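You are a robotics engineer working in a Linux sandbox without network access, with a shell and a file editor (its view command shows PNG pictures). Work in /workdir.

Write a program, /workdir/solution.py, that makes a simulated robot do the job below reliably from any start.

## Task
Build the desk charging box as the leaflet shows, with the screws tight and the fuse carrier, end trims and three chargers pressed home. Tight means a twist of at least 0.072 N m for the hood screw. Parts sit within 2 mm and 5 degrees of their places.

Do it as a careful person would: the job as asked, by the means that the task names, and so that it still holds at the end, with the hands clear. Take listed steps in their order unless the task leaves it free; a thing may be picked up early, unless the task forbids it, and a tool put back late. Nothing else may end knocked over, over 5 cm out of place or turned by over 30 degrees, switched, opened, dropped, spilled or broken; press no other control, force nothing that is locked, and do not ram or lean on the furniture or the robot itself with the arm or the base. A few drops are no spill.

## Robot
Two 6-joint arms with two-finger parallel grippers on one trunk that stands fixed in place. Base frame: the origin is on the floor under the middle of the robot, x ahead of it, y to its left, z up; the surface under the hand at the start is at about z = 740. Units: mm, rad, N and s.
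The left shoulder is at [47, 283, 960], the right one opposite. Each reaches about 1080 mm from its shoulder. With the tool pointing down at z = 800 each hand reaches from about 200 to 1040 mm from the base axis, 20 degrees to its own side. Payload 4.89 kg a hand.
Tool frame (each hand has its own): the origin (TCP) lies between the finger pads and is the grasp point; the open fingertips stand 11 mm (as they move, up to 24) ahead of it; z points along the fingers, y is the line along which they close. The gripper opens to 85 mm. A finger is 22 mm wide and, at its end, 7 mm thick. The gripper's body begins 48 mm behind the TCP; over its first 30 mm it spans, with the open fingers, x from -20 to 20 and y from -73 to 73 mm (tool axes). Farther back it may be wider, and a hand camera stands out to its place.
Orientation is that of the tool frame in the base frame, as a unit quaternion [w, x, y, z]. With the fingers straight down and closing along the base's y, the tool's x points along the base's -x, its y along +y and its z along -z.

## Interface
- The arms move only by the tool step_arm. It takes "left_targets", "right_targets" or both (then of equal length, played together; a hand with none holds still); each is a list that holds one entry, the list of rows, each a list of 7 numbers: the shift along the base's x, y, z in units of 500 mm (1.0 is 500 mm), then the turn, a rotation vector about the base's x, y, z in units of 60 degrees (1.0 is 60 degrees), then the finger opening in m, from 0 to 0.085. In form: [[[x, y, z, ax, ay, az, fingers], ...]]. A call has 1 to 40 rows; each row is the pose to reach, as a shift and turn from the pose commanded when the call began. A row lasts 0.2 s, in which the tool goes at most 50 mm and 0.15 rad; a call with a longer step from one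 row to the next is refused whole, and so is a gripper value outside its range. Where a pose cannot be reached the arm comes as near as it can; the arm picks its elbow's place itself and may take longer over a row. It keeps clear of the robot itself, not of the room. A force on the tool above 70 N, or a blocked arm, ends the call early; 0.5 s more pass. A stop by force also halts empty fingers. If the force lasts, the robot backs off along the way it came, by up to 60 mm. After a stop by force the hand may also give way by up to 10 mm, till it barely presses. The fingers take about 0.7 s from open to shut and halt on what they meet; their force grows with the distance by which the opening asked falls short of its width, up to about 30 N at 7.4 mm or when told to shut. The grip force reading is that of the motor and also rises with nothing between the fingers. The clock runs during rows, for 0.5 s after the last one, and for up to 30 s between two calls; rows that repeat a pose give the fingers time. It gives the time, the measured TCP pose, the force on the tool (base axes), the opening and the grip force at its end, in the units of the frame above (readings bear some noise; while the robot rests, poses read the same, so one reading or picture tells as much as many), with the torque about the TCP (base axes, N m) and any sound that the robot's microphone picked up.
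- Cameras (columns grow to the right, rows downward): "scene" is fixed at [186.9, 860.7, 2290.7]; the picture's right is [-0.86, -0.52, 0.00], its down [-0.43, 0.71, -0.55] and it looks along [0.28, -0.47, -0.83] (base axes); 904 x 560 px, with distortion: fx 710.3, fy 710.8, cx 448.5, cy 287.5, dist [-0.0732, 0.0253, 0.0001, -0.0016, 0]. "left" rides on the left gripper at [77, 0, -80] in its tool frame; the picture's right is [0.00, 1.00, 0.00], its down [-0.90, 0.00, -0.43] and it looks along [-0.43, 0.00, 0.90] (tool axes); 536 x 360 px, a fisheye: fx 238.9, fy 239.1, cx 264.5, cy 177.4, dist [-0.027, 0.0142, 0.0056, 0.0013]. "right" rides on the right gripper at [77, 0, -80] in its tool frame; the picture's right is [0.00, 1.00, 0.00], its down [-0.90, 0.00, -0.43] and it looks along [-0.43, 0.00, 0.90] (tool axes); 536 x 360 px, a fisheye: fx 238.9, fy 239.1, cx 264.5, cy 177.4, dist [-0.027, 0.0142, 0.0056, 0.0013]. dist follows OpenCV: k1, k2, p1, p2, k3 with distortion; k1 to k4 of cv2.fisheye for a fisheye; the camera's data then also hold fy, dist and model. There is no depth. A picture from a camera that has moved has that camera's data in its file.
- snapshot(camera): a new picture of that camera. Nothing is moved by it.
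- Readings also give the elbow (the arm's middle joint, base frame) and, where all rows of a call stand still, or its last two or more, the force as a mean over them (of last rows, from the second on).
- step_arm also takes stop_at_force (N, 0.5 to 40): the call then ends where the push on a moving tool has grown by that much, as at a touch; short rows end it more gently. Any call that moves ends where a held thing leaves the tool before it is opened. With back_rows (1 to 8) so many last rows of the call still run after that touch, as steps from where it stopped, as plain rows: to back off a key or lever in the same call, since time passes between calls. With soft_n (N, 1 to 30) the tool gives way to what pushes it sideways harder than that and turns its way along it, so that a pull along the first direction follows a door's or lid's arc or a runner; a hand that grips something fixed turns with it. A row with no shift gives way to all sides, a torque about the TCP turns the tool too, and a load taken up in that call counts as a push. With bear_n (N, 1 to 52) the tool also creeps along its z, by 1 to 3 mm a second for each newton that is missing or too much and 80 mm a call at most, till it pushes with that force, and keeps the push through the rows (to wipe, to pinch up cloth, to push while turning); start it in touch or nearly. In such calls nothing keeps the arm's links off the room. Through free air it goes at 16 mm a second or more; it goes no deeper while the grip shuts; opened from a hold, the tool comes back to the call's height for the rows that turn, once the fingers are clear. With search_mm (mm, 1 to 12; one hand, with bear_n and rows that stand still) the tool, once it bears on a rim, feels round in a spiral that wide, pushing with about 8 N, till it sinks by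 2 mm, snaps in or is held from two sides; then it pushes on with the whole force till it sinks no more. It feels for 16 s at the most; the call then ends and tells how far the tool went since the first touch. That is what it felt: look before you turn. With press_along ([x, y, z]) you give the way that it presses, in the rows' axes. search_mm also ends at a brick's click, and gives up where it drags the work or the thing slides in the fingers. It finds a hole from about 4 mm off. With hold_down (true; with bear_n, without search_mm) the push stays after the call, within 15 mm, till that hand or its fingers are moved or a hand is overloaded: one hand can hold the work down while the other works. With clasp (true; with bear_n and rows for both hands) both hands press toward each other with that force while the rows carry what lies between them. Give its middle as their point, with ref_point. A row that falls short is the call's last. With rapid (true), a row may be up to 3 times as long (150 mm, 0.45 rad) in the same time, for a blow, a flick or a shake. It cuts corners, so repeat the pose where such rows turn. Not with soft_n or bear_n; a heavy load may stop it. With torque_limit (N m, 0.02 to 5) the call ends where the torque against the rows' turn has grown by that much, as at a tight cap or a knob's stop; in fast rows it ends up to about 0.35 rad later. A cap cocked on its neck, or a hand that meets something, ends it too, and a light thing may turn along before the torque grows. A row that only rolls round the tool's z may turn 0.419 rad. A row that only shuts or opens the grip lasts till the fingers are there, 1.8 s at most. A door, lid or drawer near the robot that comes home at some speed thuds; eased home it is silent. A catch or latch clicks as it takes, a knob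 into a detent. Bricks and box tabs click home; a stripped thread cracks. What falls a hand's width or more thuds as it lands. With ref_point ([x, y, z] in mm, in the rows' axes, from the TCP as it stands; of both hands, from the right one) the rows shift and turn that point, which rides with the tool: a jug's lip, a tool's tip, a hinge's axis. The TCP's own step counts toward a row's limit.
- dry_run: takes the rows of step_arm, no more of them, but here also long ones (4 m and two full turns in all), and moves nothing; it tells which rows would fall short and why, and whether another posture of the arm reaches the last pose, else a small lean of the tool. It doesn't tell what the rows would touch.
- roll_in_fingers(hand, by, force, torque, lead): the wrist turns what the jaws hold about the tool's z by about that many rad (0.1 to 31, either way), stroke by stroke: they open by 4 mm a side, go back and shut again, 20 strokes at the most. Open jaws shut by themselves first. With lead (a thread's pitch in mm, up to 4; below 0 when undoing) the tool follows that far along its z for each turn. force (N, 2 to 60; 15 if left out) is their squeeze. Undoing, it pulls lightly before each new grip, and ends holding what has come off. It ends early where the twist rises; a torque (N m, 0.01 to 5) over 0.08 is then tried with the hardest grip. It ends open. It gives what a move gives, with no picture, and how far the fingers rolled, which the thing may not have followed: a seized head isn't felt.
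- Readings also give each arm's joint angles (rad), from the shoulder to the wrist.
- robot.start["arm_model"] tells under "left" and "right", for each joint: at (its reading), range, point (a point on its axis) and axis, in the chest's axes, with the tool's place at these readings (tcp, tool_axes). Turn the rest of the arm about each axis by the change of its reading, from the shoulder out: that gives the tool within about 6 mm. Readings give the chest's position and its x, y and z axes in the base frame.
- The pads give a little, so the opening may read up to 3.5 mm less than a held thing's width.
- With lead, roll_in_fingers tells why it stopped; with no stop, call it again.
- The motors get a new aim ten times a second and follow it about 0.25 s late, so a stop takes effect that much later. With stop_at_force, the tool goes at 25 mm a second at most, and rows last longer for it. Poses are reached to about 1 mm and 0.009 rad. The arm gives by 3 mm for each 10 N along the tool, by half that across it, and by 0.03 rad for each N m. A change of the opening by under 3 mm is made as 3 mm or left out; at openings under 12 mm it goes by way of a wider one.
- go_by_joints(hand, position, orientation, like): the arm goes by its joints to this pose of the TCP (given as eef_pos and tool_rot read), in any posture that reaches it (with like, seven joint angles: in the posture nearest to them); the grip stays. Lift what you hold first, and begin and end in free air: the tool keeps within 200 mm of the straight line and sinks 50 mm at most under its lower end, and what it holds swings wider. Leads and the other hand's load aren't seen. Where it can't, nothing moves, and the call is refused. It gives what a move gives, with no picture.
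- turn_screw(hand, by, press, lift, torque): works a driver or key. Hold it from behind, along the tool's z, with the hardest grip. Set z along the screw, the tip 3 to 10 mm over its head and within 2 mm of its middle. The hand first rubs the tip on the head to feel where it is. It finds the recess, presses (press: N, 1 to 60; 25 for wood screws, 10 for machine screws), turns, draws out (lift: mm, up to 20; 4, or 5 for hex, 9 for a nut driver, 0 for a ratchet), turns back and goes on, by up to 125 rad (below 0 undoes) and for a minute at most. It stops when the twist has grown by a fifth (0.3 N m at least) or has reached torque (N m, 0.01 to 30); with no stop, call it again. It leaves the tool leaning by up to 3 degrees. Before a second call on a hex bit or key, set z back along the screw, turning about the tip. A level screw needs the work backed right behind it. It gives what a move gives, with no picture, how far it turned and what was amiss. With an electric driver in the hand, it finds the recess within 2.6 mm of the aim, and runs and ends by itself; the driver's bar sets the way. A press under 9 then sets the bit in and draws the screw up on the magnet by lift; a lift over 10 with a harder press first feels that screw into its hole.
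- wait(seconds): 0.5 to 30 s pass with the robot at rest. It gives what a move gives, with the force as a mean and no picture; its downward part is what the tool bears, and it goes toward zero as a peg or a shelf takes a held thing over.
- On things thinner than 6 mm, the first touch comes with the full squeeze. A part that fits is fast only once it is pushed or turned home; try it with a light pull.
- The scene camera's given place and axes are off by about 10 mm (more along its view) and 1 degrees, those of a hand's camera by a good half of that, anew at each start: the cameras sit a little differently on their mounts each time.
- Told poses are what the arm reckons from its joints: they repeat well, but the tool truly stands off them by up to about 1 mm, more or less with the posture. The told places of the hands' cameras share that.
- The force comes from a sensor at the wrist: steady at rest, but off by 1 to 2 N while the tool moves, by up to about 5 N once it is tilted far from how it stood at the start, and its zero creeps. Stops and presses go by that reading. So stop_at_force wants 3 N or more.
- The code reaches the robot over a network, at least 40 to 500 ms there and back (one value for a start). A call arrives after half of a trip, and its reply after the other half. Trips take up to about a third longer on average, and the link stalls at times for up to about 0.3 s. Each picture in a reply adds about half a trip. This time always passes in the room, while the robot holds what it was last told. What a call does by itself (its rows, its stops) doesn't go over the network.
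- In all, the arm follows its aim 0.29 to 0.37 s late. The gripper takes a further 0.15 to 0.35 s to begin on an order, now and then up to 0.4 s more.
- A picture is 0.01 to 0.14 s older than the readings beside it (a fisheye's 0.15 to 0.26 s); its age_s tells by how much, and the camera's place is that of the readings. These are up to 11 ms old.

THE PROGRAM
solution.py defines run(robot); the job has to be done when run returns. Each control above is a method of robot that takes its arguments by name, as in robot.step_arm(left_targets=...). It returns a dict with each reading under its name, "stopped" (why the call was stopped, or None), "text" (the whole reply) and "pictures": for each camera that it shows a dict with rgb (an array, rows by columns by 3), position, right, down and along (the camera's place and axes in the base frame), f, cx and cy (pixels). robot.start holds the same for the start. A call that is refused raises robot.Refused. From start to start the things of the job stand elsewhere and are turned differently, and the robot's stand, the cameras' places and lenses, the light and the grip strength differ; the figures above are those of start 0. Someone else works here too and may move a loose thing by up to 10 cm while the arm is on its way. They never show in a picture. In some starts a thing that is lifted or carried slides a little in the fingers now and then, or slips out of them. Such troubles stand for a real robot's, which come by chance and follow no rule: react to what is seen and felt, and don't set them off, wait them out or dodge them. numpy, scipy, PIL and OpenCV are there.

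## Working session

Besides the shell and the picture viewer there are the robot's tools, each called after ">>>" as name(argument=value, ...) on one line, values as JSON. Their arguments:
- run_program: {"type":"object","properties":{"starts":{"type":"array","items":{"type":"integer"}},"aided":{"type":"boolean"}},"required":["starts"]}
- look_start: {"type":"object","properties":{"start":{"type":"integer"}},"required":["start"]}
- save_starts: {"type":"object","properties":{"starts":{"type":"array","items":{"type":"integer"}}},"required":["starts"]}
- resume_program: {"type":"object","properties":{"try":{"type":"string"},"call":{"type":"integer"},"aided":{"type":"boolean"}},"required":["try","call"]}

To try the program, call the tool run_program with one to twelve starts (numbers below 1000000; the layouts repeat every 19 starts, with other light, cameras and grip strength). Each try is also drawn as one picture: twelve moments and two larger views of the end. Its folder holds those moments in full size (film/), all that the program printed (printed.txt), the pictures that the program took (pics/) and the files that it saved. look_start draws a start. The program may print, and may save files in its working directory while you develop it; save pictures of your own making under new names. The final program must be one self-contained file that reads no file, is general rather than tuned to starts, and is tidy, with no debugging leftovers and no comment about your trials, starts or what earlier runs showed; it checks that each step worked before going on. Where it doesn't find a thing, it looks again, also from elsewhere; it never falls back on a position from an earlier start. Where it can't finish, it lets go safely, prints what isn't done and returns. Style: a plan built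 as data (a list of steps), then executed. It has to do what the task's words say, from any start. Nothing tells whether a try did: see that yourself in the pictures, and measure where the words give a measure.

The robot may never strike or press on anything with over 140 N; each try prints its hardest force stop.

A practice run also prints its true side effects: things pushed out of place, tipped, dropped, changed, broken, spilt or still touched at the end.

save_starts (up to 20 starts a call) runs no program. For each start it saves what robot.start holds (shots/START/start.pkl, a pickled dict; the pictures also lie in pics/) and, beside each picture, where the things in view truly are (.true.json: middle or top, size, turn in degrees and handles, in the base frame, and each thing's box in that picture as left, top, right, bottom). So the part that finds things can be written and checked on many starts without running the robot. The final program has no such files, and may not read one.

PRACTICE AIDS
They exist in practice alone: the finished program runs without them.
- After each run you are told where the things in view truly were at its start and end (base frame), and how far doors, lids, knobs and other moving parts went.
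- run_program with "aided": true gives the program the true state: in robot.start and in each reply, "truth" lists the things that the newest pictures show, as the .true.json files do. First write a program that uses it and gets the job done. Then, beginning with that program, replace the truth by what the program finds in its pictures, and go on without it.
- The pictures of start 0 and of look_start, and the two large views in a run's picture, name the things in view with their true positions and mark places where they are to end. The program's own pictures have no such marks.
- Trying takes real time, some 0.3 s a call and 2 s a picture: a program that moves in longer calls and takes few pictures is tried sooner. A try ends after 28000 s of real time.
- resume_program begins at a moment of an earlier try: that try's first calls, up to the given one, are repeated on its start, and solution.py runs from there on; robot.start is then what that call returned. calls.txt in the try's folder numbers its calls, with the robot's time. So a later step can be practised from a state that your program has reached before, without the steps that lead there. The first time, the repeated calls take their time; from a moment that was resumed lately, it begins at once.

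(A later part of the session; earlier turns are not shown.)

View /workdir/pics/a.png

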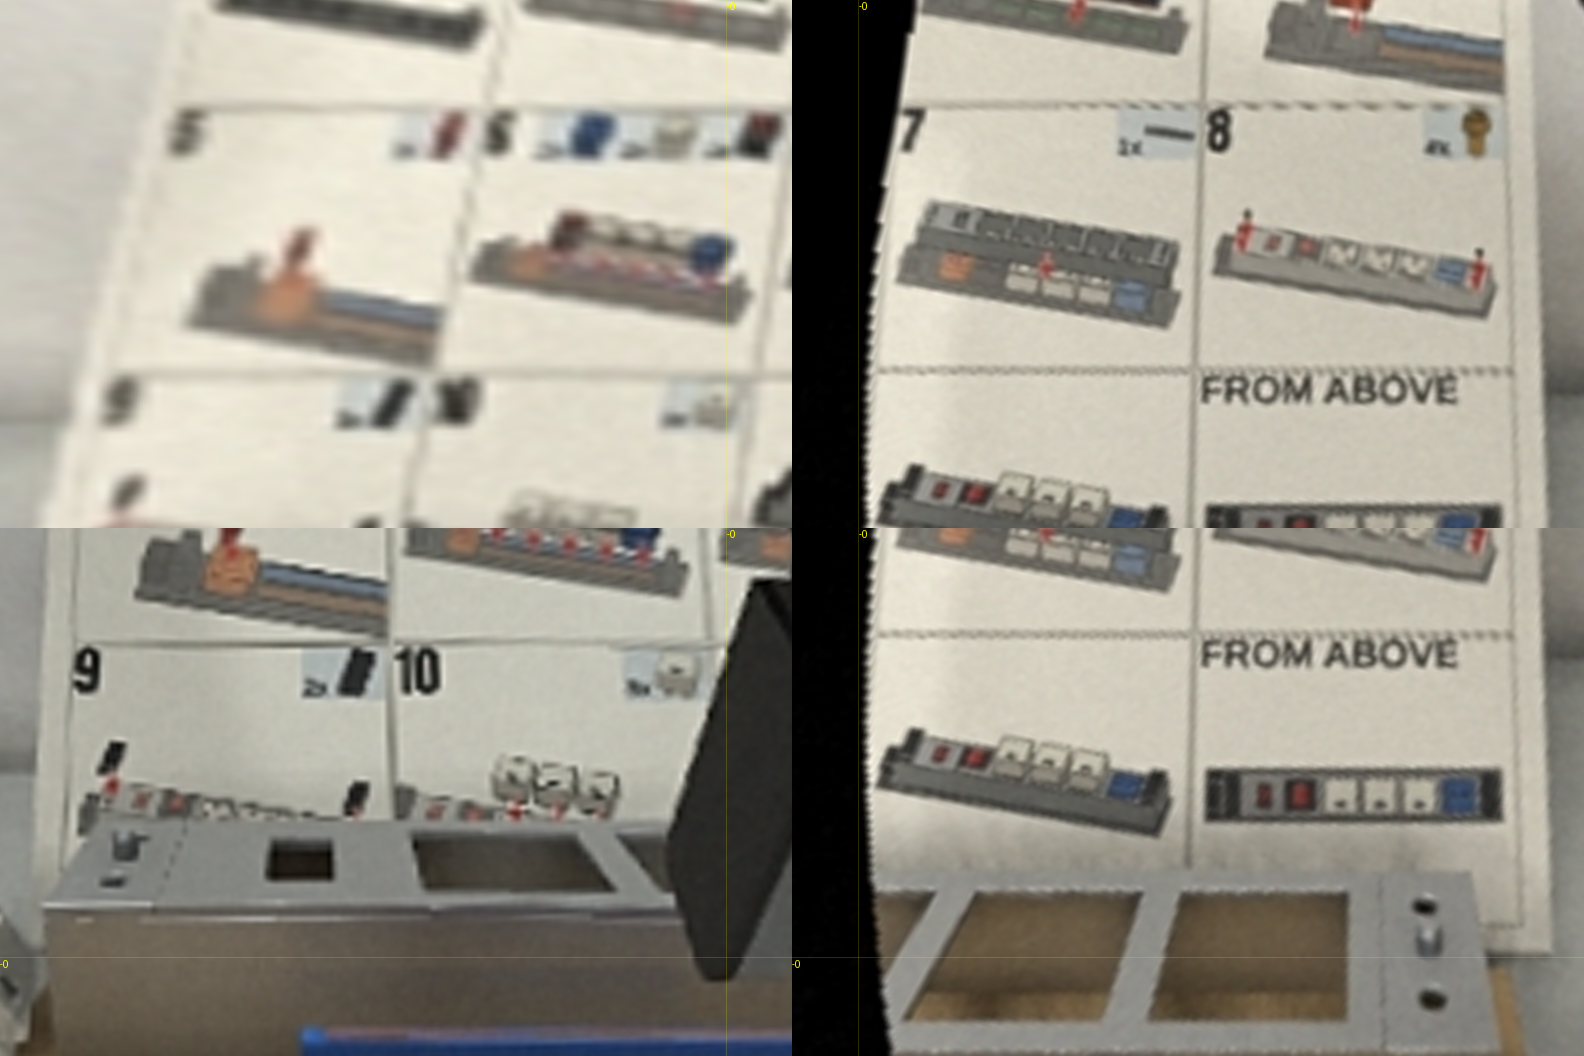

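```bash
cd /workdir; wc -l src/* dev/*.py; ls runs
```

```text
   170 src/a_geometry.py
   114 src/b_shape.py
    81 src/c_parts.py
   119 src/d_camera.py
   303 src/e_fit.py
    90 src/f_screws.py
   123 src/g_arm.py
    76 src/h_grasps.py
   187 src/i_cell.py
   172 src/k_hands.py
    44 dev/ba.py
    35 dev/camlib.py
    35 dev/col.py
    81 dev/e1.py
    70 dev/e1base.py
    19 dev/e2.py
    98 dev/gripfit.py
    16 dev/gripscan.py
    52 dev/hooks.py
    70 dev/lib.py
    26 dev/m1.py
    41 dev/m2.py
    33 dev/m3.py
    22 dev/m4.py
    26 dev/ortho.py
    28 dev/parfit.py
    17 dev/sheet.py
     9 dev/t1.py
    16 dev/t_search.py
    23 dev/x1.py
    52 dev/x2.py
    11 dev/x3.py
    49 dev/xbase.py
  2308 total
002_start1
003_start1
004_start0
006_start1
006_start10
006_start11
006_start12
006_start13
006_start15
006_start17
006_start2
006_start3
006_start5
006_start6
006_start8
007_start0
008_start0
009_start0
010_start0
011_start0
012_start0
013_start0
014_start0
015_start0
016_start0
```

```bash
cd /workdir; cat src/a_geometry.py src/b_shape.py src/c_parts.py
```

```text
"""Builds the desk charging box with two arms and their hand cameras.

Lengths are in mm, forces in N, and poses are 4 x 4 matrices in the base frame unless a name says otherwise.
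"""
import functools
import itertools
from dataclasses import dataclass, field

import cv2
import numpy as np
from scipy import ndimage
from scipy.spatial.transform import Rotation

TABLE = 740.0
BOARD = 752.0
X, Y, Z = np.eye(3)


class Trouble(Exception):
    """A step did not work out."""


# ---------------------------------------------------------------- geometry

def unit(v):
    v = np.asarray(v, float)
    return v / (np.linalg.norm(v, axis=-1, keepdims=True) + 1e-12)


def pose(rotation=None, position=(0, 0, 0)):
    result = np.eye(4)
    if rotation is not None:
        result[:3, :3] = rotation
    result[:3, 3] = position
    return result


def shift(x=0.0, y=0.0, z=0.0):
    return pose(None, (x, y, z))


def turn(axis, degrees):
    return pose(Rotation.from_rotvec(unit(axis) * np.radians(degrees)).as_matrix())


def inverse(frame):
    return pose(frame[:3, :3].T, -frame[:3, :3].T @ frame[:3, 3])


def carry(frame, points):
    return np.asarray(points, float) @ frame[:3, :3].T + frame[:3, 3]


def moved(frame, offset):
    return pose(frame[:3, :3], frame[:3, 3] + offset)


def twist(six):
    return pose(Rotation.from_rotvec(six[3:6]).as_matrix(), six[:3])


def rotation_vector(frame):
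    return Rotation.from_matrix(frame[:3, :3]).as_rotvec()


def gap(a, b):
    """Distance in mm and angle in degrees between two poses."""
    relative = inverse(a) @ b
    return np.linalg.norm(relative[:3, 3]), np.degrees(np.linalg.norm(rotation_vector(relative)))


def between(a, b, share):
    swing = Rotation.from_rotvec(share * rotation_vector(b @ inverse(a))).as_matrix()
    return pose(swing @ a[:3, :3], a[:3, 3] + share * (b[:3, 3] - a[:3, 3]))


def heading(frame):
    return np.degrees(np.arctan2(frame[1, 0], frame[0, 0]))


def tilt(frame):
    return np.degrees(np.arccos(np.clip(frame[2, 2], -1, 1)))


def flat(x, y, z, degrees):
    return shift(x, y, z) @ turn(Z, degrees)


def grid(*axes):
    return np.stack(np.meshgrid(*axes, indexing="ij"), -1)


DOWN = turn(Y, 180)


class Boxes:
    """A set of oriented boxes, used for lines of sight and for clearance."""

    def __init__(self, centres=(), axes=(), halves=()):
        self.centres = np.reshape(centres, (-1, 3)).astype(float)
        self.axes = np.reshape(axes, (-1, 3, 3)).astype(float)
        self.halves = np.reshape(halves, (-1, 3)).astype(float)

    @classmethod
    def spanning(cls, spans):
        spans = np.array([span[:6] for span in spans], float).reshape(-1, 3, 2)
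        return cls(spans.mean(2), np.tile(np.eye(3), (len(spans), 1, 1)), abs(spans[..., 1] - spans[..., 0]) / 2)

    @classmethod
    def union(cls, sets):
        sets = [cls(), *sets]
        return cls(*(np.concatenate([getattr(s, name) for s in sets]) for name in ("centres", "axes", "halves")))

    def __len__(self):
        return len(self.centres)

    def at(self, frame):
        return Boxes(carry(frame, self.centres), frame[:3, :3] @ self.axes, self.halves)

    def grown(self, margin):
        return Boxes(self.centres, self.axes, self.halves + margin)

    def only(self, chosen):
        return Boxes(self.centres[chosen], self.axes[chosen], self.halves[chosen])

    def corners(self):
        signs = np.array(list(itertools.product((-1, 1), repeat=3)))
        return self.centres[:, None] + np.einsum("bij,bkj->bki", self.axes, signs * self.halves[:, None])

    def distances(self, points):
        """Signed distance of each point from each box."""
        local = abs(np.einsum("pbi,bij->pbj", np.reshape(points, (-1, 1, 3)) - self.centres, self.axes)) - self.halves
        return np.linalg.norm(np.maximum(local, 0), axis=2) + np.minimum(local.max(2), 0)

    def hide(self, eye, points):
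        """Tells for each point whether a box lies between it and the eye."""
        hidden = np.zeros(len(points), bool)
        if not len(self) or not len(points):
            return hidden
        rays = (points - eye).astype(np.float32)
        directions = unit(rays)
        toward = self.centres - eye
        reach, radius = np.linalg.norm(toward, axis=1), np.linalg.norm(self.halves, axis=1)
        grazing = np.where(reach > radius, np.sqrt(np.maximum(reach ** 2 - radius ** 2, 0)), -np.inf)
        ray, box = np.nonzero(directions @ toward.T >= grazing)
        start = -np.einsum("bi,bij->bj", toward, self.axes)[box]
        step = np.einsum("ni,nij->nj", rays[ray], self.axes[box])
        step = 1 / np.where(abs(step) < 1e-9, 1e-9, step)
        middle, width = -start * step, self.halves[box] * abs(step)
        enter, leave = (middle - width).max(1), (middle + width).min(1)
        hidden[ray[(enter < leave) & (enter < 1) & (leave > 0)]] = True
        return hidden

    def clearance(self, other, enough=30.0):
        """A lower bound on the distance to the other boxes (negative where they overlap), from separating axes."""
        if not len(self) or not len(other):
            return enough
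        near = other.distances(self.centres) - np.linalg.norm(self.halves, axis=1)[:, None] < enough
        i, j = np.nonzero(near)
        if not len(i):
            return enough
        a, b = self.axes[i].transpose(0, 2, 1), other.axes[j].transpose(0, 2, 1)
        crossed = np.cross(a[:, :, None], b[:, None]).reshape(-1, 9, 3)
        length = np.linalg.norm(crossed, axis=2, keepdims=True)
        crossed = np.where(length > 0.05, crossed / np.maximum(length, 0.05), a[:, :1])
        normals = np.concatenate([a, b, crossed], 1)
        apart = abs(normals @ (other.centres[j] - self.centres[i])[..., None])
        apart -= abs(normals @ self.axes[i]) @ self.halves[i][..., None]
        apart -= abs(normals @ other.axes[j]) @ other.halves[j][..., None]
        return min(enough, apart[..., 0].max(1).min())


class Shape:
    """A part's look: coloured boxes, patches painted on them and round holes in faces that look up.

    A box is (x0, x1, y0, y1, z0, z1, colour), followed by the radius of its edges if these are rounded.
    """

    def __init__(self, solids, paints=(), rings=(), twins=(), spacing=1.5, bulk=None):
        self.boxes = Boxes.spanning(solids)
        corners = self.boxes.corners().reshape(-1, 3)
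        self.low, self.high = corners.min(0), corners.max(0)
        self.middle, self.radius = (self.low + self.high) / 2, np.linalg.norm(self.high - self.low) / 2
        self.bulk = self.boxes if bulk is None else Boxes.spanning(bulk)
        self.twins = [np.eye(4), *twins]
        self.spacing = spacing
        self.colours = sorted({item[6] for item in (*solids, *paints)})
        self.items = [(np.sort(np.reshape(item[:6], (3, 2))), 1 + self.colours.index(item[6]), index >= len(solids))
                      for index, item in enumerate((*solids, *paints))]
        self._trace_edges(rings)
        self._round_edges([solid for solid in solids if len(solid) > 7])
        self._cover_faces(rings)

    def _label(self, points):
        labels = np.zeros(points.shape[:-1], int)
        for span, colour, is_paint in self.items:
            inside = ((points > span[:, 0]) & (points < span[:, 1])).all(-1)
            labels[inside & (labels > 0) if is_paint else inside] = colour
        return labels

    @staticmethod
    def _steps(span, spacing):
        count = max(1, round((span[1] - span[0]) / spacing))
        return span[0] + (np.arange(count) + 0.5) * (span[1] - span[0]) / count

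    def _trace_edges(self, rings):
        points, alongs, outs, marks = [], [], [], []
        for axis in range(3):
            u, v = np.eye(3)[(axis + 1) % 3], np.eye(3)[(axis + 2) % 3]
            around = np.array([u + v, v - u, -u - v, u - v])
            found = np.concatenate([
                grid(*[self._steps(span[k], self.spacing) if k == axis else span[k] for k in range(3)]).reshape(-1, 3)
                for span, _, _ in self.items])
            cell = np.where(np.arange(3) == axis, self.spacing, 0.01)
            found = found[np.unique(np.round(found / cell), axis=0, return_index=True)[1]]
            labels = self._label(found[:, None] + 0.05 * around)
            filled = (labels > 0).sum(1)
            mixed = labels.max(1) != np.where(labels > 0, labels, 99).min(1)
            real = (filled % 2 == 1) | ((filled == 2) & mixed)
            points.append(found[real])
            alongs.append(np.tile(np.eye(3)[axis], (real.sum(), 1)))
            outs.append(unit((labels[real] == 0) @ around))
            marks.append(np.where(mixed, 2.0, np.where(filled == 3, 0.4, 1.0))[real])
        for x, y, z, radius in rings:
            angle = np.linspace(0, 2 * np.pi, 14, endpoint=False)
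            spoke = np.stack([np.cos(angle), np.sin(angle), 0 * angle], 1)
            points.append((x, y, z) + radius * spoke)
            alongs.append(np.cross(Z, spoke))
            outs.append(np.tile(Z, (len(angle), 1)))
            marks.append(np.ones(len(angle)))
        self.points, self.alongs, self.outs, self.marks = map(np.concatenate, (points, alongs, outs, marks))

    def _round_edges(self, solids):
        self.radii = np.zeros(len(self.points))
        for solid in solids:
            box, radius = Boxes.spanning([solid]), solid[7]
            depth = box.halves[0] - abs(self.points - box.centres[0])
            on_edge = ((abs(depth) < 0.01).sum(1) == 2) & (depth > -0.01).all(1)
            self.radii[on_edge] = radius
            self.marks[on_edge & (depth.max(1) < radius)] = 0

    def _cover_faces(self, rings):
        points, normals = [], []
        for (span, _, _), axis, side in itertools.product(self.items, range(3), range(2)):
            found = grid(*[span[k, side:side + 1] if k == axis else self._steps(span[k], 2.5 * self.spacing)
                           for k in range(3)]).reshape(-1, 3)
            points.append(found)
            normals.append(np.tile(np.eye(3)[axis] * (2 * side - 1), (len(found), 1)))
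        points, normals = np.concatenate(points), np.concatenate(normals)
        labels = self._label(points - 0.05 * normals)
        bare = (labels > 0) & (self._label(points + 0.05 * normals) == 0)
        for x, y, z, radius in rings:
            bare &= np.linalg.norm(points - (x, y, z), axis=1) > radius + 1
        self.skin, self.normals, self.tints = points[bare], normals[bare], labels[bare] - 1

    def apart(self, a, b):
        """How far two poses of this shape are apart, as far as can be told."""
        return min((gap(a @ twin, b) for twin in self.twins), key=lambda pair: pair[0] + pair[1])


def finger_reach(opening):
    """How far the fingertips stand ahead of the TCP."""
    return np.sqrt(57.5 ** 2 - (opening / 2 - 5.7) ** 2) - 33.0


def finger_boxes(opening):
    inner, tip = opening / 2, finger_reach(opening)
    spans = []
    for side in (-1, 1):
        spans += [(-11, 11, side * inner, side * (inner + 7.5), tip - 37.5, tip),
                  (-7.5, 7.5, side * (inner + 7.5), side * (inner + 13.6), tip - 42, tip - 8),
                  (-19.5, 19.5, side * inner, side * (inner + 15), tip - 62, tip - 39),
                  (-13.5, 13.5, side * (inner + 15), side * (inner + 32), tip - 62, tip - 44)]
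    return Boxes.spanning(spans)


def gripper_boxes(opening):
    width = max(opening / 2 + 32, 56)
    return Boxes.union([finger_boxes(opening),
                        Boxes.spanning([(-20, 20, -width, width, -90, -48), (-38, 38, -45, 45, -160, -74)])])


def hand_boxes(opening):
    return Boxes.union([gripper_boxes(opening), Boxes.spanning([(38, 96, -20, 20, -116, -72)])])


# ---------------------------------------------------------------- the parts

HALF_TURN = turn(Z, 180)
BAYS = (-70, -18, 34, 86, 138)
POSTS = (-160, 178)
FUSE_BAY = -118.5
FLOOR = 8.0
LANES = {"green": 0.0, "brown": -12.5, "blue": 12.5}
SIDES = (-1, 1)


def patch(x0, x1, y0, y1, z, colour):
    return x0, x1, y0, y1, z - 0.3, z, colour


def foot_shape():
    solids = [(-196, 196, -34, 34, 0, 8, "black", 2), (-195.5, -174.5, -17, 17, 8, 32.5, "black")]
    solids += [(-143, 166, side * 23.7, side * 25, 8, 14.7, "black") for side in SIDES]
    solids += [(x - 1.75, x + 1.75, -23.7, 23.7, 8, 14.7, "black") for x in (-141, -96, 164)]
    solids += [(x + 24.25, x + 27.75, side * near, side * far, 8, 14.7, "black")
               for x in BAYS[:4] for side in SIDES for near, far in ((3.5, 9), (16, 23.7))]
    solids += [(x - 7.8, x + 7.8, -22.8, 22.8, 8, 44, "black") for x in POSTS]
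    return Shape(solids, [patch(14, 54, y - 2.2, y + 2.2, 8, colour) for colour, y in LANES.items()],
                 [(x, 15 * side, 44, 2.7) for x in POSTS for side in SIDES], spacing=2.5,
                 bulk=[*solids[:7], *[(x + 24.25, x + 27.75, -23.7, 23.7, 8, 14.7) for x in BAYS[:4]], *solids[-2:]])


def hood_shape():
    ribs = [-182, -135.5, -119.5, *[x - 9 + 21 * side for x in BAYS for side in SIDES], 182]
    solids = [(x0, x1, -21, 21, 36, 39, "grey") for x0, x1 in zip(ribs[::2], ribs[1::2])]
    for side in SIDES:
        solids += [(-182, 182, side * 26.5, side * 29, 0, 39, "grey"), (-182, 182, side * 21, side * 26.5, 36, 39, "grey"),
                   (side * 179.5, side * 182, -26.5, 26.5, 0, 36, "grey"),
                   (-135.5, -119.5, side * 14.8, side * 21, 36, 39, "grey"),
                   (side * 166, side * 172, -3, 3, 39, 46, "grey", 2.9)]
    return Shape(solids, rings=[(169 * a, 15 * b, 39, 2.8) for a in SIDES for b in SIDES], spacing=2.5,
                 bulk=[(-182, 182, -29, 29, 0, 39), *[solid for solid in solids if len(solid) > 7]])


def module_shape(colour, extras=(), holes=(), twins=()):
    solids = [(-22.4, 22.4, -22.4, 22.4, 20, 36, colour), (-19.7, 19.7, -19.7, 19.7, 36, 41, colour), *extras]
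    solids += [(-22.4, 22.4, side * 19.1, side * 22.4, 0, 20, colour) for side in SIDES]
    return Shape(solids, [patch(*hole, 41, "hole") for hole in holes], twins=twins)


def bar_shape(colour, height):
    return Shape([(-126.5, 126.5, -2.5, 2.5, 0, height, colour)], twins=[HALF_TURN], spacing=3)


PINS = ((-2.4, 2.4, 7, 15.8), (7.45, 14.75, -12.2, -7.4), (-14.75, -7.45, -12.2, -7.4))
SHAPES = {
    "foot": foot_shape(),
    "hood": hood_shape(),
    "green bar": bar_shape("green", 10),
    "brown bar": bar_shape("brown", 18),
    "blue bar": bar_shape("blue", 18),
    "fuse block": Shape([(-19, 19, -22.5, 22.5, 0, 26, "orange")], [patch(-6.5, 6.5, -13.5, 13.5, 26, "hole")],
                        [(13 * side, y, 26, 2.6) for side in SIDES for y in (-13, 0, 13)], [HALF_TURN]),
    "fuse carrier": Shape([(-6, 6, -13, 13, 0, 29, "red", 2.5)],
                          [(6 * a, 5.7 * a, 5 * b, 11 * b, 1.5, 9, "steel") for a in SIDES for b in SIDES],
                          twins=[HALF_TURN], spacing=1),
    "switch": module_shape("black", [(-8, 8, -13, 13, 41, 45, "red")], twins=[HALF_TURN]),
    "socket": module_shape("white", holes=PINS),
    "usb": module_shape("blue", holes=[(2.8 * side, 15.1 * side, -2.6, 2.6) for side in SIDES], twins=[HALF_TURN]),
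    "trim": Shape([(-11, 11, -28, 28, 0, 12, "black")], twins=[HALF_TURN]),
    "charger": Shape([(-21.5, 21.5, -22, 22, 20, 48, "white", 4),
                      *[(x0 + 0.4, x1 - 0.4, y0 + 0.4, y1 - 0.4, 0 if y0 > 0 else 3, 20, "brass") for x0, x1, y0, y1 in PINS]],
                     [patch(-6.4, 6.4, -14, -8.8, 48, "blue")]),
    "screw": Shape([(-2.1, 2.1, -2.1, 2.1, 0, 12, "brass", 2.05), (-4.3, 4.3, -4.3, 4.3, 12, 16, "brass", 4.25)],
                   rings=[(0, 0, 14, 4.3)], spacing=1),
    "driver": Shape([(-20.9, 20.9, -20.9, 20.9, 117.2, 225.7, "blue", 6.2), (-14, 14, -14, 14, 100, 117.2, "black", 13.9),
                     (-31, -14, -4, 4, 104, 112, "red"), (14, 21, -4, 4, 104, 112, "green"),
                     (-3, 3, -3, 3, 14, 92, "steel", 2.95)],
                    [*[(-13, 13, 20.9 * side, 20.6 * side, 131, 195.2, "black") for side in SIDES],
                     patch(-5.1, 5.1, -1.2, 1.2, 225.7, "white"), patch(-1.2, 1.2, -5.1, 5.1, 225.7, "white")], spacing=2,
                    bulk=[(-21, 21, -21, 21, 117, 226), (-31, 21, -14, 14, 92, 117), (-3, 3, -3, 3, 5, 92)]),
    "stand": Shape([(-34, 34, -51, 51, 0, 70, "wood")], rings=[(0, 0, 70, 4)], twins=[HALF_TURN], spacing=2),
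    "rack": Shape([(-12, 12, -63, 63, 0, 6.5, "wood")], twins=[HALF_TURN], spacing=2),
}
```

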